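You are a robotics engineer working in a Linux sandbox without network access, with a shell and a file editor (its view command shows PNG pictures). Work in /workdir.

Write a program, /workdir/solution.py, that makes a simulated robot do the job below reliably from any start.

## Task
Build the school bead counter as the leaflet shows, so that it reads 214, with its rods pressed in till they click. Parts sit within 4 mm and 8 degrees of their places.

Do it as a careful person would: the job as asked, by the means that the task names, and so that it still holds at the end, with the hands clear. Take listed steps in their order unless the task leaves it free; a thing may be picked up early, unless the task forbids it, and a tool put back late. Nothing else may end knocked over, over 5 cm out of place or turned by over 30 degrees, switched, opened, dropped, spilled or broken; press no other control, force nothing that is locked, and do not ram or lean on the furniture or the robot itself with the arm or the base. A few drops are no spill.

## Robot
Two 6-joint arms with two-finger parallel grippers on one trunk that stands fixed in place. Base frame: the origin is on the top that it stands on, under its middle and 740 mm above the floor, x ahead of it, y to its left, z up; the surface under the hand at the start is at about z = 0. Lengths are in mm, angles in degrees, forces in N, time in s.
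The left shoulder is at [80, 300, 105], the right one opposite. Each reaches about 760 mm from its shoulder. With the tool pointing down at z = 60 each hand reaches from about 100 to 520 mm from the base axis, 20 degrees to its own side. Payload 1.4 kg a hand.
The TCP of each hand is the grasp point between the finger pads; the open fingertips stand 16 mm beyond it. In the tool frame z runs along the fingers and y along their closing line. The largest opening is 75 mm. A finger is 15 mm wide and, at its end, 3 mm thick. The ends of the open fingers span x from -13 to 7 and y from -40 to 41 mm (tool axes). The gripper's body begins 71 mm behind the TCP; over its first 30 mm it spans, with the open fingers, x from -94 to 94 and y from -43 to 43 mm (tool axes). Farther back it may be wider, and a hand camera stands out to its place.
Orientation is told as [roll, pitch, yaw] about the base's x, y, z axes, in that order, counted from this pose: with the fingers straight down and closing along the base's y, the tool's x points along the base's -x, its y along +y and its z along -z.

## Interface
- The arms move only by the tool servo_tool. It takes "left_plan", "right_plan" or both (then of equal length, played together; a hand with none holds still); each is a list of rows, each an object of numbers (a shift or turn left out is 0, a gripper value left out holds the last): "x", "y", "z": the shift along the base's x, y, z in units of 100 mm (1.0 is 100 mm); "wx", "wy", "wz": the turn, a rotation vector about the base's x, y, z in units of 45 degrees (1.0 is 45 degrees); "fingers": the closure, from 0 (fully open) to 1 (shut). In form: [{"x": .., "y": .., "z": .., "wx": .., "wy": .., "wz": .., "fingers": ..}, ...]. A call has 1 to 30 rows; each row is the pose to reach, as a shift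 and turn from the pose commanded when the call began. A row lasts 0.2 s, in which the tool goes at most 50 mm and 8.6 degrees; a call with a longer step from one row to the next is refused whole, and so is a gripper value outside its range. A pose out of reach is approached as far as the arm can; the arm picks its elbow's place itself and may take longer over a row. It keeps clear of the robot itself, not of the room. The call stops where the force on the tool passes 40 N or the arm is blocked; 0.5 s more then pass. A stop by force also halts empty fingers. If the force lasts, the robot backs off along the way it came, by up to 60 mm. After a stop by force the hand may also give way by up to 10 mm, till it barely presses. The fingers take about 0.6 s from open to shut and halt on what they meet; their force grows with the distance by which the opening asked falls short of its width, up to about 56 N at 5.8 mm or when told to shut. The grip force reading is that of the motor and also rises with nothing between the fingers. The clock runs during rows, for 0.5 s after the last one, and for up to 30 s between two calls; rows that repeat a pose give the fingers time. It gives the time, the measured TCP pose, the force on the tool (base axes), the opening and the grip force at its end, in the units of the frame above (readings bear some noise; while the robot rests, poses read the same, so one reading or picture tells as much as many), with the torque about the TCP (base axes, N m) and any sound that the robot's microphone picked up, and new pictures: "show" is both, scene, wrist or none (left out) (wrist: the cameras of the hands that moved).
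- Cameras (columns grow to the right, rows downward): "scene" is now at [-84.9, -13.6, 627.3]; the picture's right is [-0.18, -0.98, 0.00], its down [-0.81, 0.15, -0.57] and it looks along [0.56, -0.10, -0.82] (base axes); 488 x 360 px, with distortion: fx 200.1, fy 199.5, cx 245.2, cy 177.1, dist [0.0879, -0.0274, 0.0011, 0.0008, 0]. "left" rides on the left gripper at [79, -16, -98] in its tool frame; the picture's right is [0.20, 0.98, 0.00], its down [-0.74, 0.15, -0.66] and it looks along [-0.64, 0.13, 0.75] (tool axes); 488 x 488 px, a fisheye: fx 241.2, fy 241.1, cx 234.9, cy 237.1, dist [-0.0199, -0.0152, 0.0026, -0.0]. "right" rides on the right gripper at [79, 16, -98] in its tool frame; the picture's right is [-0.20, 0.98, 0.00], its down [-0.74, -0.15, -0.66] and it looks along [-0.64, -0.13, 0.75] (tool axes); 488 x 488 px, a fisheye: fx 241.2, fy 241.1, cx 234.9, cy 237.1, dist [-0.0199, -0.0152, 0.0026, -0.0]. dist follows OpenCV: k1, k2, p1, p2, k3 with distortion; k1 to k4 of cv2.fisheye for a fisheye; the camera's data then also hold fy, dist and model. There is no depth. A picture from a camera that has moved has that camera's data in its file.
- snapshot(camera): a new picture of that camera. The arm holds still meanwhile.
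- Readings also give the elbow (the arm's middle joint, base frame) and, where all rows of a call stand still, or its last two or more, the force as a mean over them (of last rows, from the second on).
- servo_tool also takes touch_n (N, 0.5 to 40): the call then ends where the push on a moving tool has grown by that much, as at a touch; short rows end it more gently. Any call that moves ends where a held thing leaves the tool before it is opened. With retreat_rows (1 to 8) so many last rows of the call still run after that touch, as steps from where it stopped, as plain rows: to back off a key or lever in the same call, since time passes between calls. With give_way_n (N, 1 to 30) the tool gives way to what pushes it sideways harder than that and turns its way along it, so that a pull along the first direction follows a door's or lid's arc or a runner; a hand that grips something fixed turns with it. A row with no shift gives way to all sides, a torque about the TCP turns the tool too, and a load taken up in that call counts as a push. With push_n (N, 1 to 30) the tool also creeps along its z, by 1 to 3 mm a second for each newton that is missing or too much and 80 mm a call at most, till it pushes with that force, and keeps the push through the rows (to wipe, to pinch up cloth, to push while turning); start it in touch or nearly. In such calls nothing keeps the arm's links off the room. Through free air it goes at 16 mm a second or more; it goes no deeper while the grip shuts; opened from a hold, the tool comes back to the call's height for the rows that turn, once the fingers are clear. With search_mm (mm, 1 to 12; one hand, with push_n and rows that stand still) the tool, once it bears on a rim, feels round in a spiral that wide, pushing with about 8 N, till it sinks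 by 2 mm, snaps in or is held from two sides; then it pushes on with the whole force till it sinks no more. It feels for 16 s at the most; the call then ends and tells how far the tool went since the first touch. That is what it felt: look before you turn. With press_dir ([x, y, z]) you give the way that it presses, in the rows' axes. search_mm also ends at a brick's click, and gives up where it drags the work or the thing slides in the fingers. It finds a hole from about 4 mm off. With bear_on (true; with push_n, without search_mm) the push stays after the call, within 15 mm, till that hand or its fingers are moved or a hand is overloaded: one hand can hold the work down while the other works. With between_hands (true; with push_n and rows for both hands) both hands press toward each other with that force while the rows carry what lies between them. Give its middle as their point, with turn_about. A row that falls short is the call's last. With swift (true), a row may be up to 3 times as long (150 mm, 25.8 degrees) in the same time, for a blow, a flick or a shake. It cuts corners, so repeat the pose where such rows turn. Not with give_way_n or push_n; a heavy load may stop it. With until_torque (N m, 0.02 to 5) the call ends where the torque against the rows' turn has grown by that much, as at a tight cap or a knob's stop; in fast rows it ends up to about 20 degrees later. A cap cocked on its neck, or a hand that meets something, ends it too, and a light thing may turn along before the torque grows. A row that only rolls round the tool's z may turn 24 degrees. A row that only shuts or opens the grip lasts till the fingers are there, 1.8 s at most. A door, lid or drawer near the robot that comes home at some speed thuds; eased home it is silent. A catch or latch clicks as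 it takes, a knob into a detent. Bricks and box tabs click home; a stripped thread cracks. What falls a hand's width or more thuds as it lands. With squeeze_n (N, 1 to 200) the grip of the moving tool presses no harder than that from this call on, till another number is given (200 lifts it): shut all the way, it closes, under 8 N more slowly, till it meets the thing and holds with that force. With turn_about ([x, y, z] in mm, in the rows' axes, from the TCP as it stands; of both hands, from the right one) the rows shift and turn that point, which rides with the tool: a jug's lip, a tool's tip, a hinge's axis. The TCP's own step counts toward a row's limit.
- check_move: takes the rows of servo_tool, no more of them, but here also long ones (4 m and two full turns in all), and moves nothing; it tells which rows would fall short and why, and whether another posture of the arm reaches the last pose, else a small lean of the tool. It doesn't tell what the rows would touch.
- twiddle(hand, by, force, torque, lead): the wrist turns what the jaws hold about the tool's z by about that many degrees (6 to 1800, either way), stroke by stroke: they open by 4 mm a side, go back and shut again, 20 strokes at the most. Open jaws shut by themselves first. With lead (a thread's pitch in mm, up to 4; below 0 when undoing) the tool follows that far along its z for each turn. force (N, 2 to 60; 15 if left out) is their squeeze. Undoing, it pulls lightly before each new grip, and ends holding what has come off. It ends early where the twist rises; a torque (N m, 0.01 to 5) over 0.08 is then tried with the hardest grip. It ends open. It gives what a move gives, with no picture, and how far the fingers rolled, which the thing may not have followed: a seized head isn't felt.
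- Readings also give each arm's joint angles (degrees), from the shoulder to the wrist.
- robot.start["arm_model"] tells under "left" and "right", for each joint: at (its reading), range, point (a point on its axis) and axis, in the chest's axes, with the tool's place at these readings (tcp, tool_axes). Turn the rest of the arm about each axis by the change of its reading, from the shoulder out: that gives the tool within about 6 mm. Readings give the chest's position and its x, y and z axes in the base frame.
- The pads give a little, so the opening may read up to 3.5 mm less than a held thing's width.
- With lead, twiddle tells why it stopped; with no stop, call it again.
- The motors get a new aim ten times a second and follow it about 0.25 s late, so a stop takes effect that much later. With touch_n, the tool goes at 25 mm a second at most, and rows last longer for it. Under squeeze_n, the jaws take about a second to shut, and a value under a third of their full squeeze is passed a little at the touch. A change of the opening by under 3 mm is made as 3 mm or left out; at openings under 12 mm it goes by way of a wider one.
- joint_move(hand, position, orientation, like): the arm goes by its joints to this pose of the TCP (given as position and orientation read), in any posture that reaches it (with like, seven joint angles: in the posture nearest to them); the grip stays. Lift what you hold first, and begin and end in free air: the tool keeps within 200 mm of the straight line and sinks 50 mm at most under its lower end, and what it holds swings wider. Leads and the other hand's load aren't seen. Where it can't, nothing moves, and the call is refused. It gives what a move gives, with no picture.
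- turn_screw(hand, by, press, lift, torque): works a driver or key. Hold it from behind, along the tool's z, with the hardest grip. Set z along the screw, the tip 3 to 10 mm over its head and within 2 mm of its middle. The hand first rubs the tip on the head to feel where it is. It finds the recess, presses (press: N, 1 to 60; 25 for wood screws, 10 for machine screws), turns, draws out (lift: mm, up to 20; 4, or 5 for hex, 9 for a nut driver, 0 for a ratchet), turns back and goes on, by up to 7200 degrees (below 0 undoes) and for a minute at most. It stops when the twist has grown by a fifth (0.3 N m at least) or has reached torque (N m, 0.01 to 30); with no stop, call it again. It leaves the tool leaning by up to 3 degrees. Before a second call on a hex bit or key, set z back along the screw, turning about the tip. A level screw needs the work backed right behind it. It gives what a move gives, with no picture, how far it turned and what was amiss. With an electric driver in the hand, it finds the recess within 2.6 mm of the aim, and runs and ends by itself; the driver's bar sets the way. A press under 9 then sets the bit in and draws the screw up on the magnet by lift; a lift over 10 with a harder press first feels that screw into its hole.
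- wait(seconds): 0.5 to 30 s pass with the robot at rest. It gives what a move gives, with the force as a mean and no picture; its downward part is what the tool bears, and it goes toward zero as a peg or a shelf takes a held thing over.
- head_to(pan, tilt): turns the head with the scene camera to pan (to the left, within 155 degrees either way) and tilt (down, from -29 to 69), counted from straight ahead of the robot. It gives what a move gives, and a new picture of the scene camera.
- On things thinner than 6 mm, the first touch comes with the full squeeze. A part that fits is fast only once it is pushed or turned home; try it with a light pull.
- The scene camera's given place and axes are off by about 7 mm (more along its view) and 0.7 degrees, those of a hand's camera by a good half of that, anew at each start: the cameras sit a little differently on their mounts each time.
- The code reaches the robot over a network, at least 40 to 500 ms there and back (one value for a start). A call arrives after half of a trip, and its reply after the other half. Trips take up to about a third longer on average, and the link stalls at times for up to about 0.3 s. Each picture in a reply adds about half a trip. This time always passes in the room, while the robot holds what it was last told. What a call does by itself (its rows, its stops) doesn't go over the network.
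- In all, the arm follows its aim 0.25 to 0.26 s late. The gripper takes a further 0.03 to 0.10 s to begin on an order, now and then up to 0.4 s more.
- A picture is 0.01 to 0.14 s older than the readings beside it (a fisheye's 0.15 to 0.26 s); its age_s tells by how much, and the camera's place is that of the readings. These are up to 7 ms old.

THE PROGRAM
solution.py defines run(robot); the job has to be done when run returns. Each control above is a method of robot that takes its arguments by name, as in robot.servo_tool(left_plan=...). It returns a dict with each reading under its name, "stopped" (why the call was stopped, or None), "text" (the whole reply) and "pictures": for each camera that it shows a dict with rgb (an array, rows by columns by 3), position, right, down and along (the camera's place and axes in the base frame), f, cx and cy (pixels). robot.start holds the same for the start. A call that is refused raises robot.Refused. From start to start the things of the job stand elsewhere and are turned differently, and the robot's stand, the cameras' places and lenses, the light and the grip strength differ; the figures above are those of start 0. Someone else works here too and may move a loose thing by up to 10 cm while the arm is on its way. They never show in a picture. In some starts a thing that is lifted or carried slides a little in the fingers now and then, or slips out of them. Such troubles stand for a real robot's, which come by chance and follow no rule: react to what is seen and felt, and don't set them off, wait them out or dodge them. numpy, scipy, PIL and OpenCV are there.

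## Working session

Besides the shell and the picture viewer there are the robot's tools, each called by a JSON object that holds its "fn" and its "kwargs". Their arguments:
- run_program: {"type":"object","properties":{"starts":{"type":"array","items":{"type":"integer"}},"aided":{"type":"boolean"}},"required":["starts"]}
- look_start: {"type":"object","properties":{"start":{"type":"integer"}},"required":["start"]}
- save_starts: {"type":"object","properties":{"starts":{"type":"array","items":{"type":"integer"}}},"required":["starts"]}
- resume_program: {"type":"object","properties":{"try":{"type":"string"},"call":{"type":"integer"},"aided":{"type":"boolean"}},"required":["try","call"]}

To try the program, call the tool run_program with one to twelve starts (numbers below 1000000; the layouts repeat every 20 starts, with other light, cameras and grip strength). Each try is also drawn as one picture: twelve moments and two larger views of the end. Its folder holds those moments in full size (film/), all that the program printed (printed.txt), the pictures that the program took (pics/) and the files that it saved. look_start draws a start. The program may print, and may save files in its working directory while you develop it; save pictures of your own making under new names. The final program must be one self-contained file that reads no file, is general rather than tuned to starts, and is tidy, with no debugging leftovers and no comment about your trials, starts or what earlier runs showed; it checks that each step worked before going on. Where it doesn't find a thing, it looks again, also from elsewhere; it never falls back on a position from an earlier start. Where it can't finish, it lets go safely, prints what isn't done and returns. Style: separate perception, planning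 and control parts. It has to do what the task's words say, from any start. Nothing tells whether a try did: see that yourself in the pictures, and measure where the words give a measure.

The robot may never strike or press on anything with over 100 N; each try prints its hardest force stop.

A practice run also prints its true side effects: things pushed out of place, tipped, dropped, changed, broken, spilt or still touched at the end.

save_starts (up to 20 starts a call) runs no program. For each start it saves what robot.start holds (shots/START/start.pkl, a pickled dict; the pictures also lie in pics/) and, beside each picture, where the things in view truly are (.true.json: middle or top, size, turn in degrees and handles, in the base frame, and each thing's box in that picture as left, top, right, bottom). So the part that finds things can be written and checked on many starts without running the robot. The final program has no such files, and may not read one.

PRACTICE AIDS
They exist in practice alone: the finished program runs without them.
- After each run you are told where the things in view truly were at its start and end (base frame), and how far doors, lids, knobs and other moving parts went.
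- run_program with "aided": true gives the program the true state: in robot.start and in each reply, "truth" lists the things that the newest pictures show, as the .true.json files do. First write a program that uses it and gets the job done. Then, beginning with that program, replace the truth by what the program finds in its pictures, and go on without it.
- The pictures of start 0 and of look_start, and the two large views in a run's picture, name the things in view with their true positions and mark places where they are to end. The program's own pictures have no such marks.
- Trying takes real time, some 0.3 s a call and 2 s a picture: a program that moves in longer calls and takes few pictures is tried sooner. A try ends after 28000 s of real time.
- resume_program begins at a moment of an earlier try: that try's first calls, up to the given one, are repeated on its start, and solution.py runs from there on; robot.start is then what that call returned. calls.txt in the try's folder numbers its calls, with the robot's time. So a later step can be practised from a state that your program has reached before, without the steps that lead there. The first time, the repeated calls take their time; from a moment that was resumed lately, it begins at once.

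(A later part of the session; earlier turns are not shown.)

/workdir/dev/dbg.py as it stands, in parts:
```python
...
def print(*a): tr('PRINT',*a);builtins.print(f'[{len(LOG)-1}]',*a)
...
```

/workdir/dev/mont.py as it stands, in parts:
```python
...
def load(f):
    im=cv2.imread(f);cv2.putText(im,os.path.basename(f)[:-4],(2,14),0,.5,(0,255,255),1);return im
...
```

```bash
cd /workdir; cat src/50*.py src/60*.py
```

```text
# ======================================================================================
# Control
# ======================================================================================

class Setback(Exception):
    """A step didn't work, and may be tried again."""


def reading_of(reply, side):
    roll, pitch, yaw = reply[side + "_orientation"]
    return frame(reply[side + "_position"], rotation(EZ * yaw) @ rotation(EY * pitch) @ rotation(EX * roll) @ TOOL_DOWN)


class Hand:
    """Moves one arm to true poses, and keeps its model in step with the readings.

    aim is the reading that was last asked for. In free air it is set to the present reading before
    each move, which takes out sag; in touch it is kept, so that the strain of the soft arm is known.
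    """
    MOUNT_SIGMA = [3.3, 2.5, 3.3, 0.4, 0.4, 0.4]
    STIFFNESS = np.array([1.5, 1.5, 1.45, 0.4, 0.4, 0.4])
    MOST_ROWS = 30

    def __init__(self, robot, belief, side):
        start = robot.start
        self.robot, self.side = robot, side
        self.aim = reading_of(start, side)
        self.arm = Arm(belief, side, np.add(start["chest position"], start["arm_model"][side]["point"][0]), self.aim)
        self.arm.opening = start[side + "_grip_width"]
        self.mount = inverse(self.aim) @ picture_pose(start["pictures"][side])
        self.camera = Camera(belief, self.mount, self.MOUNT_SIGMA, self.arm)
        self.fingers = Fingers(belief, self.arm)
        fit_part(View(start["pictures"][side], self.camera, self.fingers), self.fingers, [])
        self.sounds = ""

    def view(self):
        picture = self.robot.snapshot(camera=self.side)["pictures"][self.side]
        self.arm.moved_to(picture_pose(picture) @ inverse(self.mount))
        return View(picture, self.camera, self.fingers)

    def _play(self, readings, stride=38.0, opening=None):
        """Asks for these readings in turn, in rows no longer than stride."""
        steps = []
        for a, b in zip([self.aim] + readings, readings):
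            distance, angle = gap_between(a, b)
            count = int(max(1, np.ceil(distance / stride), np.ceil(angle / 7.5)))
            steps += [between(a, b, (i + 1) / count) for i in range(count)]
        grip = {} if opening is None else {"fingers": 1 - opening / WIDEST}
        for first in range(0, len(steps), self.MOST_ROWS):
            batch, rows = steps[first:first + self.MOST_ROWS], []
            for step in batch:
                change = np.r_[(step[:3, 3] - self.aim[:3, 3]) / 100, turn_of(step[:3, :3] @ self.aim[:3, :3].T) / 45]
                rows.append(dict(zip(("x", "y", "z", "wx", "wy", "wz"), change.tolist()), **grip))
            reply = self.robot.servo_tool(**{self.side + "_plan": rows})
            self.arm.moved_to(reading_of(reply, self.side))
            self.arm.opening = reply[self.side + "_grip_width"]
            self.sounds += reply.get("heard") or ""
            self.aim = self.arm.reading if reply["stopped"] else batch[-1]
            if reply["stopped"]:
                raise Setback(f"the {self.side} arm was stopped: {reply['stopped']}")

    def follow(self, poses, stride=38.0, opening=None):
        """Goes through free air."""
        self.aim = self.arm.reading
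        self._play([self.arm.reading_for(pose) for pose in poses], stride, opening)

    def settle(self, pose, tolerance, point=(0, 0, 0)):
        """Goes through free air till a point of the tool's frame is within tolerance of its place."""
        for _ in range(7):
            now = self.arm.pose()
            miss, angle = apply(pose, point) - apply(now, point), gap_between(now, pose)[1]
            if np.linalg.norm(miss * [1, 1, 0.6]) < tolerance and angle < 1.0:
                break
            self.follow([pose if angle > 0.6 else shifted(now, miss)], 12.0)
        self.aim = self.arm.reading

    def push(self, pose, stride, force=0.0):
        """Goes on in touch; with force, asks each joint for as much more as it yields when pressing down so hard."""
        joints = self.arm.joints_for(pose)
        tool, points, axes = self.arm.kinematics.chain(joints)
        torques = np.sum(axes * np.cross(tool[:3, 3] - points, -force * EZ), 1) / 1000
        self._play([self.arm.kinematics.chain(joints + torques / self.STIFFNESS)[0]] * 2, stride)

    def relax(self):
        """Takes back the strain of a push."""
        self._play([self.arm.reading] * 2, 10.0)

    def set_fingers(self, opening):
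        self._play([self.aim], opening=opening)

    def spans(self, part):
        """Whether the fingers stand as far apart as the part is wide."""
        return -4.0 < self.arm.opening - 2 * part.half[1] < 0.3


class Worker:
    """The skills of the two hands: looking, travelling, picking up and mating."""
    HEAD_SIGMA = [8.0, 8.0, 8.0, 0.9, 0.9, 0.9]
    NUDGES = [(0.0, 0.0), (0.0, 0.0), (1.8, 0.0), (-1.8, 0.0), (0.0, 1.8), (0.0, -1.8)]

    def __init__(self, robot):
        self.robot, belief = robot, Belief()
        self.hands = [Hand(robot, belief, side) for side in ("right", "left")]
        self.head = Camera(belief, picture_pose(robot.start["pictures"]["scene"]), self.HEAD_SIGMA)
        self.scene = Scene(belief)
        self.planner = Planner(self.scene, [hand.arm for hand in self.hands])
        self.busy = self.hands[0]

    # ---- Travelling

    def rise(self, hand):
        column = self.planner.column(hand.arm, hand.arm.pose())
        if column[-1][2, 3] > column[0][2, 3] + 6:
            hand.follow(column[1:])

    def travel(self, hand, pose, short=0.0, opening=None):
        """Goes up, across at cruising height, and down to short above a pose; the other hand makes way."""
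        if hand is not self.busy:
            self.park(self.busy)
            self.busy = hand
        self.rise(hand)
        column = self.planner.column(hand.arm, pose)
        legs = self.planner.cruise(hand.arm, hand.arm.pose(), column[-1])
        if legs is None:
            raise Setback(f"the {hand.side} arm has no clear way")
        hand.follow([step for leg in legs for step in leg + leg[-1:]], 45.0, opening)
        descent = [step for step in column[-2::-1] if step[2, 3] >= pose[2, 3] + short]
        if descent:
            hand.follow(descent)

    def park(self, hand):
        self.busy = hand
        if gap_between(hand.arm.pose(), self.planner.home(hand.arm))[0] > 30:
            self.travel(hand, self.planner.home(hand.arm))

    # ---- Looking

    def head_view(self):
        return View(self.robot.snapshot(camera="scene")["pictures"]["scene"], self.head)

    def check_load(self, hand):
        part = hand.arm.load
        if part and not hand.spans(part):
            self.scene.slipped_out(hand.arm)
            raise Setback(f"the {part.name} has slipped out of the fingers")

    def look(self, hand, *wanted, around=None):
        """Takes a picture with a hand's camera; returns whether it confirms all the wanted parts."""
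        self.check_load(hand)
        confirmed = self.scene.observe(hand.view(), wanted, around)
        return all(part in confirmed for part in wanted)

    def inspect(self, part, target, heading=None):
        """Looks for a part from a lookout over target, with the hand that has the better view."""
        options = [(*self.planner.lookout(hand.arm, target, heading), hand) for hand in self.hands]
        _, pose, hand = min(options, key=lambda option: option[0] - 3 * (option[2] is self.busy))
        if pose is None:
            return False
        self.travel(hand, pose)
        return self.look(hand, part, around=target)

    def locate(self, part):
        """Searches for a lost part: with the head's camera, at its last place, and then all over the table."""
        self.scene.overview(self.head_view())
        near = part.position() if part.known else self.busy.arm.pose()[:3, 3]
        for target in ([near] if part.known else []) + self.planner.search_points(near):
            if self.inspect(part, target):
                return
        raise Setback(f"the {part.name} isn't to be found")

    def calibrate(self, hand, target):
        """Lets a hand's camera learn from the base and the beads how its arm truly stands."""
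        for turn in (0, -35, 35):
            pose = self.planner.lookout(hand.arm, target, bearing(target - hand.arm.foot) + turn)[1]
            self.travel(hand, pose)
            view = hand.view()
            if self.scene.calibrate(view):
                self.scene.observe(view)
                return
        raise Setback(f"the {hand.side} camera doesn't recognise the parts")

    # ---- Picking up

    def _check_place(self, hand, anchor, planned, pose_now):
        """Looks, and makes sure that a plan made for a pose still holds."""
        self.look(hand, anchor)
        if anchor.lost:
            raise Setback(f"the {anchor.name} isn't where it was")
        distance, angle = gap_between(planned, pose_now())
        if distance > 15 or angle > 7:
            raise Setback(f"the {anchor.name} lies otherwise than planned")

    def pick(self, grip):
        hand = next(hand for hand in self.hands if hand.arm is grip.arm)
        part, planned = grip.part, grip.pose()
        self.travel(hand, planned, 60.0 if isinstance(part, Rod) else 45.0, grip.opening)
        for gap in (18.0, 0.0):
            self._check_place(hand, part.parent or part, planned, grip.pose)
            hand.settle(grip.pose(gap), 1.0 if gap == 0 else 2.0)
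        hand.set_fingers(0.0)
        if not hand.spans(part):
            hand.set_fingers(grip.opening)
            part.lost = True
            raise Setback(f"the fingers have missed the {part.name}")
        self.scene.grasped(hand.arm, part)
        return hand

    def fetch(self, parts, seat):
        """Takes one of these parts in a hand that can bring it to the seat, by way of the other hand if need be."""
        for hand in self.hands:
            if hand.arm.load in parts:
                return hand
        if all(part.lost for part in parts):
            self.locate(parts[0].parent or parts[0])
        parts = sorted(parts, key=lambda part: (part.lost, np.linalg.norm(part.position() - seat.pose()[:3, 3])))
        for part in parts:
            grip = self.planner.grip(part, seat, self.planner.arms)
            if grip:
                return self.pick(grip)
        handover = isinstance(parts[0], Bead) and self.planner.handover(parts[0], seat)
        if not handover:
            raise Setback(f"there is no way to grip the {parts[0].name}")
        self.put_down(self.pick(handover[0]), handover[1])
        grip = self.planner.grip(parts[0], seat, self.planner.arms)
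        if not grip:
            raise Setback(f"there is no way to grip the {parts[0].name}")
        return self.pick(grip)

    # ---- Putting down and mating

    def let_go(self, hand, pose, sigma, parent=None, pivot=(0, 0, 0)):
        """Opens the fingers on a part that then comes to rest at pose, and draws the hand up."""
        hand.relax()
        hand.set_fingers(ways_to_hold(hand.arm.load)[1][-1])
        self.scene.released(hand.arm, pose, sigma, parent, pivot)
        self.rise(hand)

    def put_down(self, hand, spot):
        part, stance = hand.arm.load, self.planner.stance(hand.arm, spot)
        if not stance:
            raise Setback(f"there is no way to put the {part.name} down")
        self.travel(hand, stance.pose(), 25.0)
        self.look(hand)
        hand.settle(stance.pose(3.0), 1.5)
        hand.push(stance.pose(-2.0), 3.0)
        self.let_go(hand, flat_frame(spot.point, part.heading()), self.scene.NUDGE / 3)
        self.look(hand, part)

    def _line_up(self, hand, stance, planned, end):
        """Hovers just over the seat till a picture shows the part there."""
        for _ in range(4):
            hand.settle(stance.pose(6.0), 1.5, end)
            self._check_place(hand, self.scene.base, planned, stance.seat.pose)
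            if gap_between(hand.arm.pose(), stance.pose(6.0))[0] < 3.5:
                break

    def mate(self, hand, seat, probe, entered):
        """Starts the held part into its seat, feeling that it goes in deeper than entered; returns the stance."""
        part = hand.arm.load
        for _ in range(3):
            stance, planned = self.planner.stance(hand.arm, seat), seat.pose()
            if not stance:
                raise Setback(f"there is no way to bring the {part.name} to its place")
            self.travel(hand, stance.pose(), CRUISE)
            aimed = stance.pose()
            self._check_place(hand, self.scene.base, planned, seat.pose)
            if gap_between(aimed, stance.pose())[1] < 4:
                break
        for nudge in self.NUDGES:
            end = apply(part.local_pose(), -part.half[2] * EZ)
            self._line_up(hand, stance, planned, end)
            nudge = rotation(EZ * bearing(-stance.pose()[:3, 0])) @ [*nudge, 0.0]
            hand.settle(shifted(stance.pose(3.0), nudge), 0.6, end)
            hand.push(shifted(stance.pose(-probe), nudge), 4.0)
            self.check_load(hand)
            depth = -seat.gap(part)
            if depth > entered:
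                return stance
            hand.push(shifted(stance.pose(6.0), nudge), 6.0)
            self.scene.touched(part, depth - 0.8)
        raise Setback(f"the {part.name} doesn't go in")


class Assembly:
    """The steps of the leaflet."""
    ATTEMPTS = 8

    def __init__(self, robot):
        self.robot, self.worker = robot, Worker(robot)
        self.scene, self.base = self.worker.scene, self.worker.scene.base

    def survey(self):
        """Finds the base and the beads, and calibrates both arms on them."""
        worker, scene = self.worker, self.scene
        right, left = worker.hands
        scene.first_overview(View(self.robot.start["pictures"]["scene"], worker.head))
        if self.base.lost or sum(not bead.lost for bead in scene.beads) < 3:
            worker.park(left)
            worker.park(right)
            scene.first_overview(worker.head_view())
        beads = [bead.position() for bead in scene.beads if not bead.lost]
        if self.base.lost or not beads:
            raise Setback("the base and the beads aren't to be seen")
        worker.rise(right)
        worker.busy = left
        worker.calibrate(left, np.mean(beads, 0))
        worker.calibrate(right, self.base.position())

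    def _need_base(self):
        if self.base.lost:
            self.worker.locate(self.base)

    def fit_rod(self, hole):
        worker, scene, base = self.worker, self.scene, self.base
        self._need_base()
        if not scene.holder.known or scene.rod_tray.lost:
            worker.locate(scene.rod_tray)
            if not scene.holder.known:
                raise Setback("the rods aren't to be seen")
        seat = Seat(base, base.mouth(hole) + Rod.half[2] * EZ, base.HOLE_DEPTH)
        hand = worker.fetch([rod for rod in scene.rods if rod not in base.rods], seat)
        rod, hand.sounds = hand.arm.load, ""
        stance = worker.mate(hand, seat, probe=13.0, entered=4.0)
        for force in (17.0, 25.0, 33.0):
            if "snap" not in hand.sounds:
                hand.push(stance.pose(-seat.depth), 6.0, force)
        if "snap" not in hand.sounds:
            raise Setback("the rod hasn't clicked")
        base.rods[hole] = rod
        worker.let_go(hand, frame(seat.point - seat.depth * EZ), [0.2, 0.2, 0.5, 0.4, 0.4, 0.0], base, -Rod.half * EZ)
        base.loosen(self.scene.NUDGE / 4)
        worker.look(hand, base)

    def read_labels(self):
        """Looks at the base's long sides till it is clear which rod counts the hundreds."""
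        self._need_base()
        for side in (90, -90):
            if abs(self.base.sense) < 3:
                self.worker.inspect(self.base, self.base.position(), self.base.heading() + side)
        if self.base.sense == 0:
            raise Setback("the labels on the base can't be read")

    def thread_bead(self, column):
        worker, base = self.worker, self.base
        self._need_base()
        hole = base.hole_of(column)
        stack = base.stacks[hole]
        seat = Seat(base.rods[hole], (Rod.half[2] + Bead.half[2]) * EZ, 40.0)
        hand = worker.fetch(self.scene.loose_beads(COLUMNS[column][0]), seat)
        bead = hand.arm.load
        stance = worker.mate(hand, seat, probe=15.0, entered=7.5)
        hand.push(stance.pose(-worker.planner.free_depth(hand.arm, stance, 70.0)), 10.0)
        rest = frame(base.mouth(hole) + (2 * len(stack) + 1) * Bead.half[2] * EZ)
        stack.append(bead)
        worker.let_go(hand, rest, [1.0, 1.0, 0.5, 0.5, 0.5, 0.0], base)
        base.loosen(self.scene.NUDGE / 4)
        worker.look(hand, base, bead)

    def fit_rail(self):
        worker, base, rail = self.worker, self.base, self.scene.rail
        self._need_base()
        top = base.half[2] - base.HOLE_DEPTH + 2 * Rod.half[2]
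        seat = Seat(base, (top + rail.half[2]) * EZ, rail.SOCKET_DEPTH, tilts=(0, -3, 3, -6, 6))
        hand = worker.fetch([rail], seat)
        stance = worker.mate(hand, seat, probe=12.0, entered=6.0)
        hand.push(stance.pose(-seat.depth), 4.0, 6.0)
        worker.let_go(hand, frame(seat.point - seat.depth * EZ), [0.7, 0.7, 2.0, 1.0, 1.0, 0.5], base)
        base.loosen(self.scene.NUDGE / 4)
        worker.look(hand, base, rail)

    def steps(self):
        """Yields each step's name and action, in the leaflet's order."""
        yield "finding the parts", self.survey
        for hole in sorted(range(3), key=lambda hole: -apply(self.base.pose(), self.base.mouth(hole))[1]):
            yield "pressing in a rod", functools.partial(self.fit_rod, hole)
        yield "reading the labels", self.read_labels
        for column, (colour, count) in enumerate(COLUMNS):
            for _ in range(count):
                yield f"threading a {colour} bead", functools.partial(self.thread_bead, column)
        yield "setting the rail on", self.fit_rail

    def attempt(self, name, action):
        """Tries a step till it works; returns whether it did."""
        for count in range(self.ATTEMPTS):
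            self.worker.planner.whim = 0.7 * max(0, count - 1)
            try:
                action()
                return True
            except (Setback, self.robot.Refused) as setback:
                print(f"{name}: {setback}")
                self.recover()
        return False

    def recover(self):
        """Takes the strain off the working hand and draws it up."""
        hand = self.worker.busy
        try:
            hand.relax()
            self.worker.rise(hand)
        except (Setback, self.robot.Refused) as setback:
            print(f"drawing back: {setback}")

    def finish(self):
        for hand in self.worker.hands:
            self.worker.park(hand)


def run(robot):
    assembly = Assembly(robot)
    for name, action in assembly.steps():
        if not assembly.attempt(name, action):
            print(f"Not done: {name}, and the steps after it.")
            break
    else:
        print("The bead counter is built and reads 214.")
    assembly.attempt("clearing the hands", assembly.finish)
```

```bash
cd /workdir; cat dev/dbg.py dev/tp.py dev/L.py dev/e6.py dev/scan.py dev/q.py; ls runs | tr '\n' ' '
```

```text
# ---------------- development wrapper ----------------
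import pickle,time,traceback,builtins
np.set_printoptions(precision=1,suppress=True,linewidth=220)
TR=[];LOG=[];STATE={'truth':None,'t':0,'fits':[],'n':0,'ims':[]}
def tr(*a): TR.append(f'[{len(LOG)-1} {STATE["t"]:.0f}s] '+' '.join(map(str,a)))
def print(*a): tr('PRINT',*a);builtins.print(f'[{len(LOG)-1}]',*a)
class Logged:
    def __init__(s,robot): s._r=robot;s.start=robot.start;s.Refused=robot.Refused;LOG.append(('start',{},robot.start))
    def __getattr__(s,name):
        def call(**kw):
            rep=getattr(s._r,name)(**kw);small=dict(rep)
            if rep.get('pictures'): small['pictures']={k:{a:b for a,b in v.items() if a!='rgb'} for k,v in rep['pictures'].items()}
            LOG.append((name,kw,small));STATE['t']=rep.get('time_s',STATE['t'])
            if rep.get('pictures'): STATE['truth']=rep.get('truth')
            if rep.get('heard') or rep['stopped']: tr('HEARD',rep.get('heard'),'STOP',rep['stopped'])
            extra=[l for l in rep['text'].split('\n') if l and not l.startswith(('left_','right_','chest','head','time','left joints','right joints','heard'))]
            if extra and name!='snapshot': tr('TEXT',extra)
            return rep
        return call
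def overlay(view,scene,gain=110):
    im=np.clip(view.image[...,::-1]*gain*[.75,1,1.16],0,255).astype(np.uint8);sc=2
    im=cv2.resize(im,None,fx=sc,fy=sc,interpolation=cv2.INTER_CUBIC)
    for p in scene.parts:
        if not p.known: continue
        o=Outline(view,p,scene._screens(p))
        if len(o.local)==0: continue
        pl,me=o.edges(3.);good=((np.abs(pl)<1.2)&(me>.25)).any(1)
        for u,g in zip(o.start,good):
            x,y=np.round((u+.5)*sc-.5).astype(int)
            if 0<=x<im.shape[1] and 0<=y<im.shape[0]: im[y:y+2,x:x+2]=(0,0,255) if p.lost else (255,255,0) if g else (255,0,255)
    cv2.putText(im,str(len(LOG)-1),(5,40),0,1.3,(0,255,255),3)
    return im
def short(p): return p.colour[0].upper() if isinstance(p,Bead) else {'base':'B','rod':'r','rail':'RL','bead tray':'bt','rod tray':'rt','rod holder':'H'}.get(p.name,'f')
_fit_part=fit_part
def fit_part(view,part,*a):
    s=_fit_part(view,part,*a)
    if s is not None: STATE['fits'].append(f'{short(part)}{"*" if isinstance(part.parent,Arm) else ""}{"" if s>=part.least_support else "!"}{min(99,100*s):.0f}')
    return s
TN={'base':'bead counter base','rod':'wooden counter rod','rail':'blue top rail','bead tray':'white bead tray','rod tray':'white rod tray'}
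def true_of(p):
    T=STATE['truth'] or [];T=T.get('things',T) if isinstance(T,dict) else T
    c=[np.array(t['centre'],float) for t in T if t['name']==TN.get(p.name,p.name)]
    return min(c,key=lambda c:np.linalg.norm(c-p.position())) if c else None
def hook(cls,name,after,before=None):
    f=getattr(cls,name)
    def g(self,*a,**k):
        if before: before(self,*a,**k)
        r=f(self,*a,**k)
        if after: after(self,r,*a,**k)
        return r
    setattr(cls,name,g)
def seen(self,r,view,wanted=(),around=None):
    out='look '+' '.join(STATE['fits']);STATE['fits']=[]
    ps=list(wanted)+[p for p in self.parts if isinstance(p.parent,Arm)]
    for p in ps:
        t=true_of(p);out+=f' | {short(p)} {p.position()}'+('' if t is None else f' e{p.position()-t}')
        if isinstance(p.parent,Arm): out+=f' held {self.belief.mean[p.block]}'
    tr(out,'sense',self.base.sense);cv2.imwrite(f'o{len(LOG)-1:03d}.jpg',overlay(view,self),[1,85])
hook(Scene,'observe',seen)
def over(self,r,view):
    tr('overview',[(short(p),p.position()[:2].round().tolist()) for p in self.parts if not p.lost and p.parent is None]);cv2.imwrite(f'o{len(LOG)-1:03d}.jpg',overlay(view,self),[1,85])
hook(Scene,'overview',over);hook(Scene,'first_overview',over)
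hook(Scene,'calibrate',lambda s,r,v:tr('calibrate',r))
def desc(arm,P):
    lean=np.degrees(np.arctan2(-P[2,0],-P[2,2]));h=bearing(np.cross(P[:3,1],EZ))
    return f'{arm.side[0]} {P[:3,3].round()} L{lean:.0f} d{wrap(h-bearing(P[:3,3]-arm.foot)):.0f} m{arm.margin(P):.0f}'
hook(Worker,'pick',None,lambda s,g:tr('PICK',g.part.name,desc(g.arm,g.pose()),'o',g.opening))
hook(Planner,'stance',lambda s,r,arm,seat:tr('stance',r and desc(arm,r.pose())))
hook(Scene,'grasped',lambda s,r,arm,p:tr('grasped',arm.opening,p.hold[:3,3],p.hold[:3,2]*57.3))
hook(Scene,'touched',lambda s,r,p,e:tr('MISSED excess',round(e,1)))
hook(Assembly,'attempt',None,lambda s,name,a:tr('==',name))
def force(h): return np.array(next(r for n,k,r in LOG[::-1] if h.side+'_contact_force' in r)[h.side+'_contact_force'])
hook(Hand,'push',lambda h,r,pose,stride,F=0:tr('push',F,'rest',h.arm.pose()[:3,3]-pose[:3,3],'F',force(h),'w',h.arm.opening))
def settled(h,r,pose,tol,point=(0,0,0)):
    m=apply(pose,point)-apply(h.arm.pose(),point)
    if np.linalg.norm(m*[1,1,.6])>tol: tr('unsettled',m,round(gap_between(pose,h.arm.pose())[1],1),'F',force(h))
hook(Hand,'settle',settled)
def followed(h,r,poses,*a,**k):
    d,w=gap_between(poses[-1],h.arm.pose())
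    if d>9 or w>3: tr('lag',round(d,1),round(w,1),h.arm.pose()[:3,3]-poses[-1][:3,3],'F',force(h))
hook(Hand,'follow',followed)
_run=run
def run(robot):
    t0=time.time()
    try: _run(Logged(robot))
    except Exception: print(traceback.format_exc())
    finally:
        builtins.print('calls',len(LOG),'pics',sum(n=='snapshot' for n,k,r in LOG),'cpu %.0f'%time.process_time())
        open('trace.txt','w').write('\n'.join(TR)+'\n');pickle.dump(LOG,open('log.pkl','wb'))
# offline planning on the true layouts
from L import *
def things(i):
    T={}
    for f in glob.glob(f'/workdir/shots/{i}/pics/*.true.json'):
        for t in json.load(open(f))['things']: T[(t['name'],tuple(t['centre']))]=t
    return list(T.values())
def true_scene(i):
    T=things(i);s=start(i);b=Belief();sc=Scene(b)
    arms=[Arm(b,h,(60,y),rpose(s,h)) for h,y in(('right',-300),('left',300))]
    g=lambda n:[t for t in T if t['name']==n]
    def put(p,pos,yaw,parent=None): p.place(flat_frame(pos,yaw),np.zeros(6),parent);p.known,p.lost=True,False
    t=g('bead counter base')[0];put(sc.base,t['centre'],t['yaw'])
    t=g('white rod tray')[0];put(sc.rod_tray,[*t['centre'][:2],6.5],t['yaw'])
    put(sc.holder,[0,40,10.5],0,sc.rod_tray)
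    for k,r in enumerate(sc.rods): put(r,[55*(k-1),0,64],0,sc.holder)
    t=g('blue top rail')[0];put(sc.rail,t['centre'],t['yaw'])
    t=g('white bead tray')
    if t: put(sc.bead_tray,[*t[0]['centre'][:2],6.5],t[0]['yaw'])
    else:
        r=min((x for x in g('red bead') if x['centre'][2]>9),key=lambda x:x['centre'][1]);put(sc.bead_tray,[r['centre'][0]+28,r['centre'][1]+48,6.5],-90)
    for c,_ in COLUMNS:
        for bd,t in zip([x for x in sc.beads if x.colour==c],g(c+' bead')): put(bd,np.array(t['centre'])-[0,0,.5],0)
    cam=Camera(b,picture_pose(s['pictures']['scene']));sc.heaps=find_heaps(View(s['pictures']['scene'],cam))
    return sc,arms,Planner(sc,arms)
def desc(arm,P):
    q=arm.kinematics.joints(P);lean=np.degrees(np.arctan2(-P[2,0],-P[2,2]));h=bearing(np.cross(P[:3,1],EZ))
    return f'{arm.side[0]} L{lean:.0f} d{wrap(h-bearing(P[:3,3]-arm.foot)):.0f} m{arm.margin(P):.0f}'
def go(pl,arm,P):
    a=pl.column(arm,arm.pose());c=pl.column(arm,P);legs=pl.cruise(arm,a[-1],c[-1]);arm.moved_to(arm.reading_for(P))
    return ('' if legs and len(legs)==1 else f' v{legs and len(legs)}')+('' if c[-1][2,3]>200 else f' top{c[-1][2,3]:.0f}')
def do(sc,pl,part,seat,grip=None):
    g=grip or pl.grip(part,seat,pl.arms)
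    if not g: return None
    arm=g.arm;arm.opening=g.opening
    for o in pl.arms:
        if o is not arm: o.moved_to(o.reading_for(pl.home(o)))
    gap=clearance(moved_spheres(g.pose(),gripper_spheres(arm.side,g.opening)),sc.obstacles(part))
    out=desc(arm,g.pose())+f' o{g.opening} c{gap:.0f}'+go(pl,arm,g.pose());sc.grasped(arm,part);arm.opening=2*part.half[1]
    st=pl.stance(arm,seat)
    if not st: return out+' NO STANCE'
    out+=' > '+desc(arm,st.pose(7))+go(pl,arm,st.pose())
    if isinstance(part,Bead) and seat.body: out+=f' dp{pl.free_depth(arm,st,70):.0f}'
    if isinstance(part,Rail): out+=f' tilt{np.degrees(np.arccos(st.turn[2,2])):.0f} x{part.pivot[0]:.0f}'
    if isinstance(part,Rod): out+=f' g{75-part.pivot[2]:.0f}'
    return out
if __name__=='__main__':
  for i in map(int,sys.argv[1:]):
    t0=time.time();sc,arms,pl=true_scene(i);base=sc.base;base.sense=1;print('==',i,len(sc.heaps))
    for hole in sorted(range(3),key=lambda h:-apply(base.pose(),base.mouth(h))[1]):
        seat=Seat(base,base.mouth(hole)+75*EZ,20.);rod=min((r for r in sc.rods if r not in base.rods),key=lambda r:np.linalg.norm(r.position()-seat.pose()[:3,3]))
        print(' rod',do(sc,pl,rod,seat),end=' |');base.rods[hole]=rod;rod.place(frame(seat.point-20*EZ),np.zeros(6),base)
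        for a in arms: a.load=None
    print()
    for k,(c,n) in enumerate(COLUMNS):
        for j in range(n):
            seat=Seat(base.rods[k],81.5*EZ,40.);bs=sorted(sc.loose_beads(c),key=lambda r:np.linalg.norm(r.position()-seat.pose()[:3,3]))
            for bd in bs:
                r=do(sc,pl,bd,seat)
                if r: break
            if not r:
                bd=bs[0];h=pl.handover(bd,seat)
                if h:
                    r='FERRY '+do(sc,pl,bd,h[1],h[0])+str(h[1].point);sc.released(h[0].arm,h[1].pose(),np.zeros(6));r+=' '+str(do(sc,pl,bd,seat))
            print(' ',c[0],r,end=' |');bd.place(frame(base.mouth(k)+(6.5+13*j)*EZ),np.zeros(6),base)
            for a in arms: a.load=None
    print('\n rail',do(sc,pl,sc.rail,Seat(base,154*EZ,10.,(0,-3,3,-6,6))),'%.0fs'%(time.time()-t0))
import glob,json,sys,pickle,time
for _f in sorted(glob.glob('/workdir/src/*.py')): exec(compile(open(_f).read(),_f,'exec'))
from mont import mont
np.set_printoptions(precision=2,suppress=True,linewidth=200)
def loadlog(n): return pickle.load(open(glob.glob(f'/workdir/runs/{n:03d}_*/log.pkl')[0],'rb'))
def start(i): return pickle.load(open(f'/workdir/shots/{i}/start.pkl','rb'))
def truth(i): return json.load(open(f'/workdir/shots/{i}/pics/000_scene.true.json'))['things']
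def rpose(rep,h):
    r,p,y=rep[h+'_orientation'];return frame(rep[h+'_position'],rotation(EZ*y)@rotation(EY*p)@rotation(EX*r)@TOOL_DOWN)
def overlay(view,parts,solids=lambda p:[],sc=1,gain=110):
    im=np.clip(view.image[...,::-1]*gain*[.75,1,1.16],0,255).astype(np.uint8)
    im=cv2.resize(im,None,fx=sc,fy=sc,interpolation=cv2.INTER_CUBIC)
    for p in parts:
        o=Outline(view,p,solids(p))
        if len(o.local)==0: continue
        pl,me=o.edges(3.);good=((np.abs(pl)<1)&(me>.25)).any(1)
        for u,g in zip(o.start,good):
            x,y=np.round((u+.5)*sc-.5).astype(int)
            if 0<=x<im.shape[1] and 0<=y<im.shape[0]: im[y:y+1+(sc>1),x:x+1+(sc>1)]=(255,255,0) if g else (255,0,255)
    return im

import pickle
def run(robot):
    w=Worker(robot);right,left=w.hands
    for h in w.hands: w.park(h)
    out=[];n=0
    for h in w.hands:
        arm=h.arm
        for b in [(117,221),(129,237),(151,287),(168,283),(120,193)]:
            for lean in (-40,-25,-10,5,20,35,50,60):
                for head in range(0,360,15):
                    P=flat_frame([*b,6.5],head)@inverse(low_hold(lean,-6.5*EZ,2.5))
                    if arm.margin(P)<2: continue
                    col=w.planner.column(arm,P)
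                    qa,qb=arm.kinematics.joints(h.aim),arm.kinematics.joints(col[-1])
                    path=[arm.kinematics.chain(q)[0] for q in np.linspace(qa,qb,7)[1:]]+col[-2:2:-2]
                    path+=[shifted(P,z*EZ) for z in (40,25,12,0,-8)]
                    rows=[dict(zip(("x","y","z","wx","wy","wz"),np.r_[(s[:3,3]-h.aim[:3,3])/100,turn_of(s[:3,:3]@h.aim[:3,:3].T)/45].tolist())) for s in path]
                    try:
                        r=robot.check_move(**{h.side+'_plan':rows});t=r['text']
                        if n<2: print({k:v for k,v in r.items()})
                    except robot.Refused as e: t='REFUSED '+str(e)
                    n+=1;out.append((h.side,b,lean,head,len(rows),P,t))
    pickle.dump(out,open('map.pkl','wb'));print(n)
import re,sys,glob,numpy as np
num=lambda s:np.array(s.split(),float)
for f in sorted(glob.glob(f'/workdir/runs/{sys.argv[1]}*/trace.txt')):
    out=[]
    for l in open(f):
        m=re.search(r'\| B \[(.*?)\] e\[(.*?)\] \| (\w+) \[(.*?)\] e\[(.*?)\] held \[(.*?)\]',l)
        if m:
            rel=num(m[5])-num(m[2]);h=num(m[6])
            if np.abs(h[:3]).max()>2 or np.abs(h[3:]).max()>1.8 or np.hypot(*rel[:2])>2.8: out.append(f"{l.split()[0][1:]}:{m[3]} rel{rel.round(1)} h{h}")
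    print(f.split('/')[-2],len(out),*out[:4],sep='\n   ' if out else ' ')
from L import *
n,s=sys.argv[1],sys.argv[2]
L=pickle.load(open(f'/workdir/runs/{n}_start{s}/log.pkl','rb'))
for i in map(int,sys.argv[3:]):
    name,kw,r=L[i];h='right' if 'right_plan' in kw else 'left'
    print(i,name,h,len(kw.get(h+'_plan',[])),r.get(h+'_position'),r.get(h+'_orientation'),r.get(h+'_joint angles'),r.get(h+'_elbow'))
002_start1 003_start14 004_start14 005_start14 006_start14 007_start14 008_start0 008_start1 008_start14 009_start10 009_start11 009_start12 009_start13 009_start2 009_start3 009_start4 009_start5 009_start6 009_start7 009_start8 009_start9 010_start9 
```

View /workdir/start0/pics/000_scene.png

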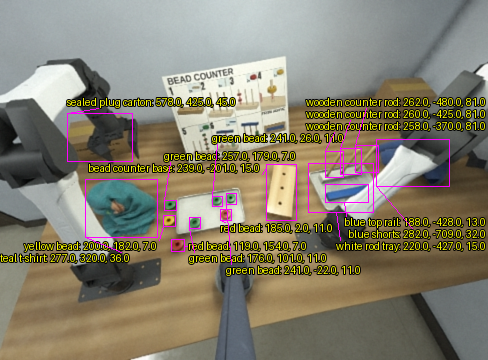

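```bash
cd /workdir; ls runs/009_start3 | head -20; sed -n 1,75p runs/009_start3/trace.txt | cut -c1-230
```

```text
calls.txt
film
film.png
log.pkl
o000.jpg
o004.jpg
o007.jpg
o008.jpg
o010.jpg
o013.jpg
o016.jpg
o021.jpg
o023.jpg
o025.jpg
o037.jpg
o040.jpg
o042.jpg
o047.jpg
o052.jpg
o061.jpg
[0 0s] == finding the parts
[0 0s] overview [('B', [246.0, -47.0]), ('bt', [223.0, 201.0]), ('R', [126.0, 221.0]), ('R', [195.0, 153.0]), ('Y', [194.0, 201.0]), ('G', [192.0, 262.0]), ('G', [252.0, 177.0]), ('G', [252.0, 130.0]), ('G', [202.0, 331.0])]
[4 12s] calibrate True
[4 12s] look f*99 f*93 B99 bt95 R!38 R!38 R99 Y99 G99 G99 G99 G73 sense -3.0
[7 22s] calibrate True
[7 22s] look B99 bt99 R99 R96 Y90 G99 G98 sense -3.0
[7 22s] == pressing in a rod
[8 22s] overview [('B', [248.0, -44.0]), ('bt', [221.0, 200.0]), ('rt', [239.0, -278.0]), ('RL', [210.0, -260.0]), ('R', [126.0, 218.0]), ('R', [194.0, 152.0]), ('Y', [193.0, 199.0]), ('G', [190.0, 260.0]), ('G', [249.0, 177.0]), 
[10 32s] look B99 rt79 H!12 r!21 r!29 r!36 H92 r76 r74 r88 H95 RL94 r84 r89 r96 | rt [ 236.  -279.7    6.5] e[12.   2.3 -8.5] sense -3.0
[10 32s] PICK rod r [ 270. -223.  126.] L13 d-1 m19 o 34
[13 38s] look B99 rt98 H98 RL89 r83 r74 r89 G99 | H [ 276.6 -276.    16.9] sense -4.0
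[16 41s] look B99 rt93 H95 RL87 r82 r82 r91 G99 G99 | H [ 276.8 -275.9   16.8] sense -5.0
[18 44s] grasped 8.7 [ 7.4  0.  43.2] [-12.6   0.  -55.9]
[18 44s] stance r [183. -45. 149.] L13 d-6 m15
[21 50s] look B99 bt99 H99 RL97 r*99 R99 R99 Y93 G99 G99 G98 | B [244.6 -45.4  15. ] e[10.6  1.6  0. ] | r [183.6 -43.7 160.3] e[11.6  2.3  0.3] held [-0.3  0.1  0.2  0.   0.  -0. ] sense -5.0
[23 52s] look B99 bt99 H99 RL99 r*91 R99 R99 Y95 G99 G99 G99 | B [244.5 -45.4  15. ] e[10.5  1.6  0. ] | r [182.8 -46.6 108.5] e[10.8  1.4 -1.5] held [ 0.8  0.2  1.  -0.1  0.4  0. ] sense -5.0
[25 54s] look B99 bt99 H99 RL88 r*99 R99 R94 Y95 G99 G99 G99 | B [244.5 -45.3  15. ] e[10.5  1.7  0. ] | r [184.8 -42.7 112.6] e[11.8  2.3 -0.4] held [-0.1  0.1  0.3  0.1  0.1 -0. ] sense -5.0
[32 63s] push 0 rest [-1.   0.1  5.9] F [0.1 0.8 4. ] w 8.7
[33 65s] HEARD snap STOP None
[33 65s] push 17.0 rest [-0.6  0.2 -0.7] F [ 0.  -0.6 12.8] w 8.7
[37 69s] look B99 bt99 H99 RL94 r92 R99 R99 Y95 G99 G99 G99 | B [244.5 -45.4  15. ] e[10.5  1.6  0. ] sense -5.0
[37 69s] == pressing in a rod
[37 69s] PICK rod r [ 276. -277.  125.] L13 d-2 m19 o 34
[40 76s] look B99 rt97 H97 RL87 r87 r88 | H [ 276.2 -276.6   16.8] sense -5.0
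[42 79s] look B99 rt99 H99 RL81 r88 r78 | H [ 276.1 -276.2   16.7] sense -5.0
[44 82s] grasped 8.7 [ 8.1  0.  43.4] [-13.1   0.  -55.8]
[44 82s] stance r [243. -47. 149.] L13 d4 m15
[47 87s] look B98 bt99 RL64 r*99 r84 R99 R96 Y89 G99 G99 G95 | B [244.3 -45.4  15. ] e[10.3  1.6  0. ] | r [241.1 -46.3 158.7] e[12.1  2.7 -1.3] held [ 0.1  0.   0.4  0.1  0.2 -0. ] sense -5.0
[52 92s] look B99 bt99 r*93 r81 R96 R99 Y85 G99 G99 G98 | B [244.2 -45.2  15. ] e[10.2  1.8  0. ] | r [245.1 -47.5 110.6] e[11.1  2.5 -1.4] held [ 0.4  0.   0.5  0.1  0.3 -0. ] sense -5.0
[56 98s] push 0 rest [-0.2  1.   5.2] F [0.2 1.2 2.9] w 8.7
[57 100s] HEARD snap STOP None
[57 100s] push 17.0 rest [-0.6  0.9 -1.6] F [-0.1  0.6 14.3] w 8.7
[61 105s] look B99 bt99 r92 r77 R96 R94 Y87 G99 G98 G95 | B [244.5 -45.5  15. ] e[10.5  1.5  0. ] sense -5.0
[61 105s] == pressing in a rod
[61 105s] PICK rod r [ 278. -330.  126.] L13 d-3 m19 o 34
[64 112s] look B99 rt98 H99 RL98 r84 | H [ 276.2 -276.4   16.7] sense -5.0
[67 115s] look rt98 H96 RL99 r83 | H [ 276.3 -276.3   16.7] sense -5.0
[73 122s] grasped 8.7 [ 7.9  0.  43.6] [-13.    0.  -55.8]
[73 122s] stance r [303. -49. 149.] L13 d-3 m13
[76 127s] look B99 bt99 r*99 r81 r81 R96 R96 Y82 G99 G98 G94 | B [244.7 -45.4  15. ] e[10.7  1.6  0. ] | r [305.2 -47.7 161. ] e[12.2  2.3 -2. ] held [ 0.3 -0.   0.8 -0.   0.1  0. ] sense -5.0
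[78 130s] look B99 bt99 r*99 r89 r75 R99 R99 Y93 G99 G99 G98 | B [244.6 -45.2  15. ] e[10.6  1.8  0. ] | r [304.3 -46.2 111.1] e[11.3  2.8 -1.9] held [ 0.5  0.1  0.7  0.   0.3 -0. ] sense -5.0
[82 136s] push 0 rest [0.  0.7 4.9] F [1.4 1.  3.4] w 8.7
[83 138s] HEARD snap STOP None
[83 138s] push 17.0 rest [-0.2  0.4 -2.2] F [-1.   0.1 14.1] w 8.7
[87 142s] look B99 bt99 r91 r81 r79 R98 R96 Y87 G99 G99 G96 | B [245.1 -44.8  15. ] e[11.1  2.2  0. ] sense -5.0
[87 142s] == reading the labels
[87 142s] == threading a red bead
[87 142s] PICK red bead r [191. 149.  23.] L25 d-28 m44 o 50
[90 149s] look B92 bt99 R92 R94 Y93 G99 G99 G99 G97 | R [194.6 153.3  10.5] e[ 9.6  1.3 -0.5] sense -5.0
[93 152s] look bt99 R85 R90 Y90 G99 G97 G99 G92 | R [194.6 153.3  10.5] e[ 9.6  1.3 -0.5] sense -5.0
[97 158s] grasped 32.3 [ 0.2 -0.  12.7] [-24.4   0.  -51.9]
[97 158s] stance r [301. -53. 178.] L25 d-3 m23
[100 164s] look B99 bt99 r95 r87 r91 R99 R*77 Y83 G99 G98 G94 | B [244.6 -45.5  15. ] e[10.6  1.5  0. ] | R [303.3 -48.1 194.6] e[11.3  1.9 -0.4] held [-0.8  0.1 -0.7  0.   0.3 -0. ] sense -5.0
[102 166s] look B99 bt99 r94 r86 r75 R99 R*70 Y88 G99 G98 G98 | B [244.5 -45.6  15. ] e[10.5  1.4  0. ] | R [305.3 -50.3 173.4] e[11.3  1.7 -0.6] held [-0.7 -0.  -0.7  0.   0.2 -0. ] sense -5.0
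[109 174s] unsettled [ 1.8 -0.2  0.3] 0.3 F [-1.   0.  -0.9]
[110 176s] push 0 rest [0.4 2.2 2.4] F [ 0.8 -0.1  0.2] w 32.3
[111 178s] push 0 rest [0.2 0.9 1.2] F [1.5 2.1 1. ] w 32.3
[115 182s] look B98 bt99 r92 r86 R99 R99 Y83 G99 G98 G96 | B [244.6 -45.2  15. ] e[10.6  1.8  0. ] | R [305.1 -47.3  36.5] e[11.1  1.7 -0.5] sense -5.0
[115 182s] == threading a red bead
[115 182s] PICK red bead r [133. 219.  18.] L35 d69 m14 o 50
[118 190s] look bt99 R83 Y77 G99 G99 | R [126.  223.8   6.5] e[ 9.   2.8 -0.5] sense -5.0
[123 196s] lag 9.8 1.5 [1.5 5.1 8.2] F [0.6 2.1 0.9]
[125 197s] look bt99 R86 Y73 G99 G72 | R [126.  224.3   6.5] e[ 9.   3.3 -0.5] sense -5.0
[127 200s] TEXT ['right hand out of reach, approached as far as the arm can: row 1 (row 1: the arm would meet the other arm; short by 4.0 mm and 0.0 degrees)']
[128 201s] TEXT ['right hand out of reach, approached as far as the arm can: row 1 (row 1: the arm would meet the other arm; short by 4.0 mm and 1.0 degrees)']
[129 202s] TEXT ['right hand out of reach, approached as far as the arm can: row 1 (row 1: the arm would meet the other arm; short by 6.0 mm and 1.0 degrees)']
[130 203s] TEXT ['right hand out of reach, approached as far as the arm can: row 1 (row 1: the arm would meet the other arm; short by 5.0 mm and 1.0 degrees)']
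[131 204s] TEXT ['right hand out of reach, approached as far as the arm can: row 1 (row 1: the arm would meet the other arm; short by 5.0 mm and 1.0 degrees)']
[132 205s] TEXT ['right hand out of reach, approached as far as the arm can: row 1 (row 1: the arm would meet the other arm; short by 4.0 mm and 1.0 degrees)']
[132 205s] unsettled [-1.5 -1.6 -4.7] 0.9 F [ 1.  -1.1  1.9]
[133 206s] TEXT ['the left upper arm leant on something, up to 7 N']
[133 206s] grasped 31.9 [ 3.   0.  18.3] [-32.9  -0.  -46.9]
[133 206s] stance r [299. -54. 183.] L35 d-3 m35
[134 210s] lag 13.6 1.6 [ -6.3  -0.9 -12.1] F [1.7 3.3 1.7]
[136 214s] look B99 bt99 r95 r90 R*!40 R*85 R99 Y88 G99 G99 G98 | B [244.3 -45.5  15. ] e[10.3  1.5  0. ] | R [306.  -45.2 190. ] e[12.   2.8 -0. ] held [-0.6  0.2  1.9  0.2 15.5 -0.1] sense -5.0
```

```bash
cd /workdir; cat runs/00[89]*/trace.txt | grep -E "TEXT|STOP|PRINT" | sed -E 's/^\[[0-9]+ [0-9]+s\] //; s/[0-9]+(\.[0-9]+)?/N/g' | sort | uniq -c | sort -rn | cut -c1-260; python3 - <<'E'
import pickle
L=pickle.load(open('/workdir/runs/009_start3/log.pkl','rb'))
print(L[133][2]['text']); print(L[133][2].keys())
print(L[127][2]['text'])
M=pickle.load(open('/workdir/runs/010_start9/map.pkl','rb'))
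import re,collections
c=collections.Counter(re.sub(r'[0-9]+(\.[0-9]+)?','N',m[-1])[:230] for m in M)
for k,v in c.most_common(14): print(v,k)
E
```

```text
    220 TEXT ["right hand out of reach, approached as far as the arm can: row N (row N: the arm would meet the robot's body; short by N mm and N degrees)"]
     45 HEARD snap STOP None
     40 TEXT ['the right upper arm leant on something, up to N N']
     10 PRINT The bead counter is built and reads N.
      8 PRINT threading a yellow bead: the fingers have missed the yellow bead
      8 PRINT threading a red bead: the fingers have missed the red bead
      8 PRINT threading a green bead: the green bead doesn't go in
      6 TEXT ['right hand out of reach, approached as far as the arm can: row N (row N: the arm would meet the other arm; short by N mm and N degrees)']
      6 PRINT threading a yellow bead: the yellow bead doesn't go in
      4 PRINT setting the rail on: the base isn't where it was
      3 PRINT threading a yellow bead: the base isn't where it was
      3 PRINT setting the rail on: the rail doesn't go in
      3 PRINT reading the labels: the labels on the base can't be read
      2 PRINT threading a red bead: the red bead lies otherwise than planned
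      2 PRINT Not done: threading a yellow bead, and the steps after it.
      1 TEXT ['the left upper arm leant on something, up to N N']
      1 PRINT setting the rail on: the base isn't to be found
      1 PRINT pressing in a rod: the rods aren't to be seen
      1 PRINT pressing in a rod: the rod holder lies otherwise than planned
      1 PRINT Not done: threading a red bead, and the steps after it.
      1 PRINT Not done: threading a green bead, and the steps after it.
      1 PRINT Not done: setting the rail on, and the steps after it.
time_s: 206.3
left_position: [277.6, 479.8, 237.0]
left_orientation: [-2.1, -26.8, 41.5]
left_contact_force: [0.1, -0.5, 0.5]
left_mean force: [0.21, -0.11, 0.13]
left_torque: [0.03, 0.01, -0.01]
left_grip_width: 74.9
left_finger_force: 0.0
left_joint angles: [-40.8, -7.9, 0.0, 87.2, 74.0, 88.2, 0.7]
left_elbow: [47.8, 288.9, 367.2]
right_position: [142.4, 214.9, 30.0]
right_orientation: [0.0, -34.0, 153.3]
right_contact_force: [0.2, -1.3, 1.3]
right_mean force: [-0.37, -1.75, 1.19]
right_torque: [-0.02, -0.02, 0.0]
right_grip_width: 31.9
right_finger_force: 53.0
right_joint angles: [74.8, 59.0, 0.0, 39.0, 74.3, 56.8, -76.2]
right_elbow: [124.0, -62.2, 241.0]
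right joints allow a turn about the tool's z of: [20.0, -40.0]
the left upper arm leant on something, up to 7 N
chest position: [-0.0, 0.1, 104.9]
chest axes: [[1.0, 0.0, 0.0], [0.0, 1.0, 0.0], [0.0, 0.0, 1.0]]
head pan, tilt: [-2.1, 59.2]
dict_keys(['stopped', 'text', 'time_s', 'left_position', 'left_orientation', 'left_contact_force', 'left_mean force', 'left_torque', 'left_grip_width', 'left_finger_force', 'left_joint angles', 'left_elbow', 'right_position', 'right_orientation', 'right_contact_force', 'right_mean force', 'right_torque', 'right_grip_width', 'right_finger_force', 'right_joint angles', 'right_elbow', "right joints allow a turn about the tool's z of", 'the left upper arm leant on something, up to 7 N', 'chest position', 'chest axes', 'head pan, tilt', 'truth', 'pictures'])
time_s: 199.9
left_position: [277.6, 479.8, 237.0]
left_orientation: [-2.1, -26.8, 41.5]
left_contact_force: [-0.2, -0.1, 0.8]
left_torque: [0.02, 0.03, 0.0]
left_grip_width: 74.9
left_finger_force: 0.0
left_joint angles: [-40.8, -7.9, 0.0, 87.2, 74.0, 88.2, 0.7]
left_elbow: [47.8, 288.9, 367.2]
right_position: [142.1, 213.8, 30.3]
right_orientation: [0.1, -34.0, 153.4]
right_contact_force: [1.0, 0.3, 2.9]
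right_torque: [0.34, 0.07, 0.02]
right_grip_width: 50.2
right_finger_force: 0.1
right_joint angles: [74.8, 58.8, 0.0, 39.4, 74.3, 56.7, -76.4]
right_elbow: [124.0, -63.0, 242.2]
right hand out of reach, approached as far as the arm can: row 1 (row 1: the arm would meet the other arm; short by 4.0 mm and 0.0 degrees)
right joints allow a turn about the tool's z of: [20.0, -40.0]
chest position: [-0.0, 0.1, 104.9]
chest axes: [[1.0, 0.0, 0.0], [0.0, 1.0, 0.0], [0.0, 0.0, 1.0]]
head pan, tilt: [-2.1, 59.2]
129 left hand would fall short: row N, N, N, N, N, N, N (row N: the arm would meet the robot's body; short by N mm and N degrees; no clear posture reaches the last pose from here)
81 every row is in reach
69 left hand would fall short: row N, N, N, N, N, N, N, N (row N: the arm would meet the robot's body; short by N mm and N degrees; no clear posture reaches the last pose from here)
53 right hand would fall short: row N, N, N, N, N, N, N, N, N, N (row N: the arm would meet the other arm; short by N mm and N degrees; no clear posture reaches the last pose from here)
43 left hand would fall short: row N, N, N, N, N, N (row N: the arm would meet the robot's body; short by N mm and N degrees; no clear posture reaches the last pose from here)
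26 left hand would fall short: row N, N, N, N, N (row N: the arm would meet the robot's body; short by N mm and N degrees; no clear posture reaches the last pose from here)
23 right hand would fall short: row N, N, N, N, N (row N: the arm would meet the robot's body; short by N mm and N degrees; no clear posture reaches the last pose from here)
20 left hand would fall short: row N, N, N, N, N (row N: the arm would meet the robot's body; short by N mm and N degrees; no clear posture reaches the last pose from here; it does with the tool turned by [N, N, N] degrees about the 
17 left hand would fall short: row N, N, N, N, N, N, N, N (row N: joint N at its end (N is at the shoulder); short by N mm and N degrees; no clear posture reaches the last pose from here)
16 left hand would fall short: row N, N, N, N, N, N, N (row N: the arm would meet the robot's body; short by N mm and N degrees; no clear posture reaches the last pose from here; it does with the tool turned by [-N, N, N] degrees abo
13 left hand would fall short: row N, N, N, N, N, N (row N: the arm would meet the robot's body; short by N mm and N degrees; no clear posture reaches the last pose from here; it does with the tool turned by [N, N, N] degrees about t
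13 left hand would fall short: row N, N, N, N, N (row N: the arm would meet the robot's body; short by N mm and N degrees; another posture of the arm reaches the last pose)
12 left hand would fall short: row N, N, N, N, N, N, N (row N: the arm would meet the robot's body; short by N mm and N degrees; no clear posture reaches the last pose from here; it does with the tool turned by [N, N, N] degrees abou
11 right hand would fall short: row N (row N: joint N at its end (N is at the shoulder); short by N mm and N degrees; another posture of the arm reaches the last pose)
```

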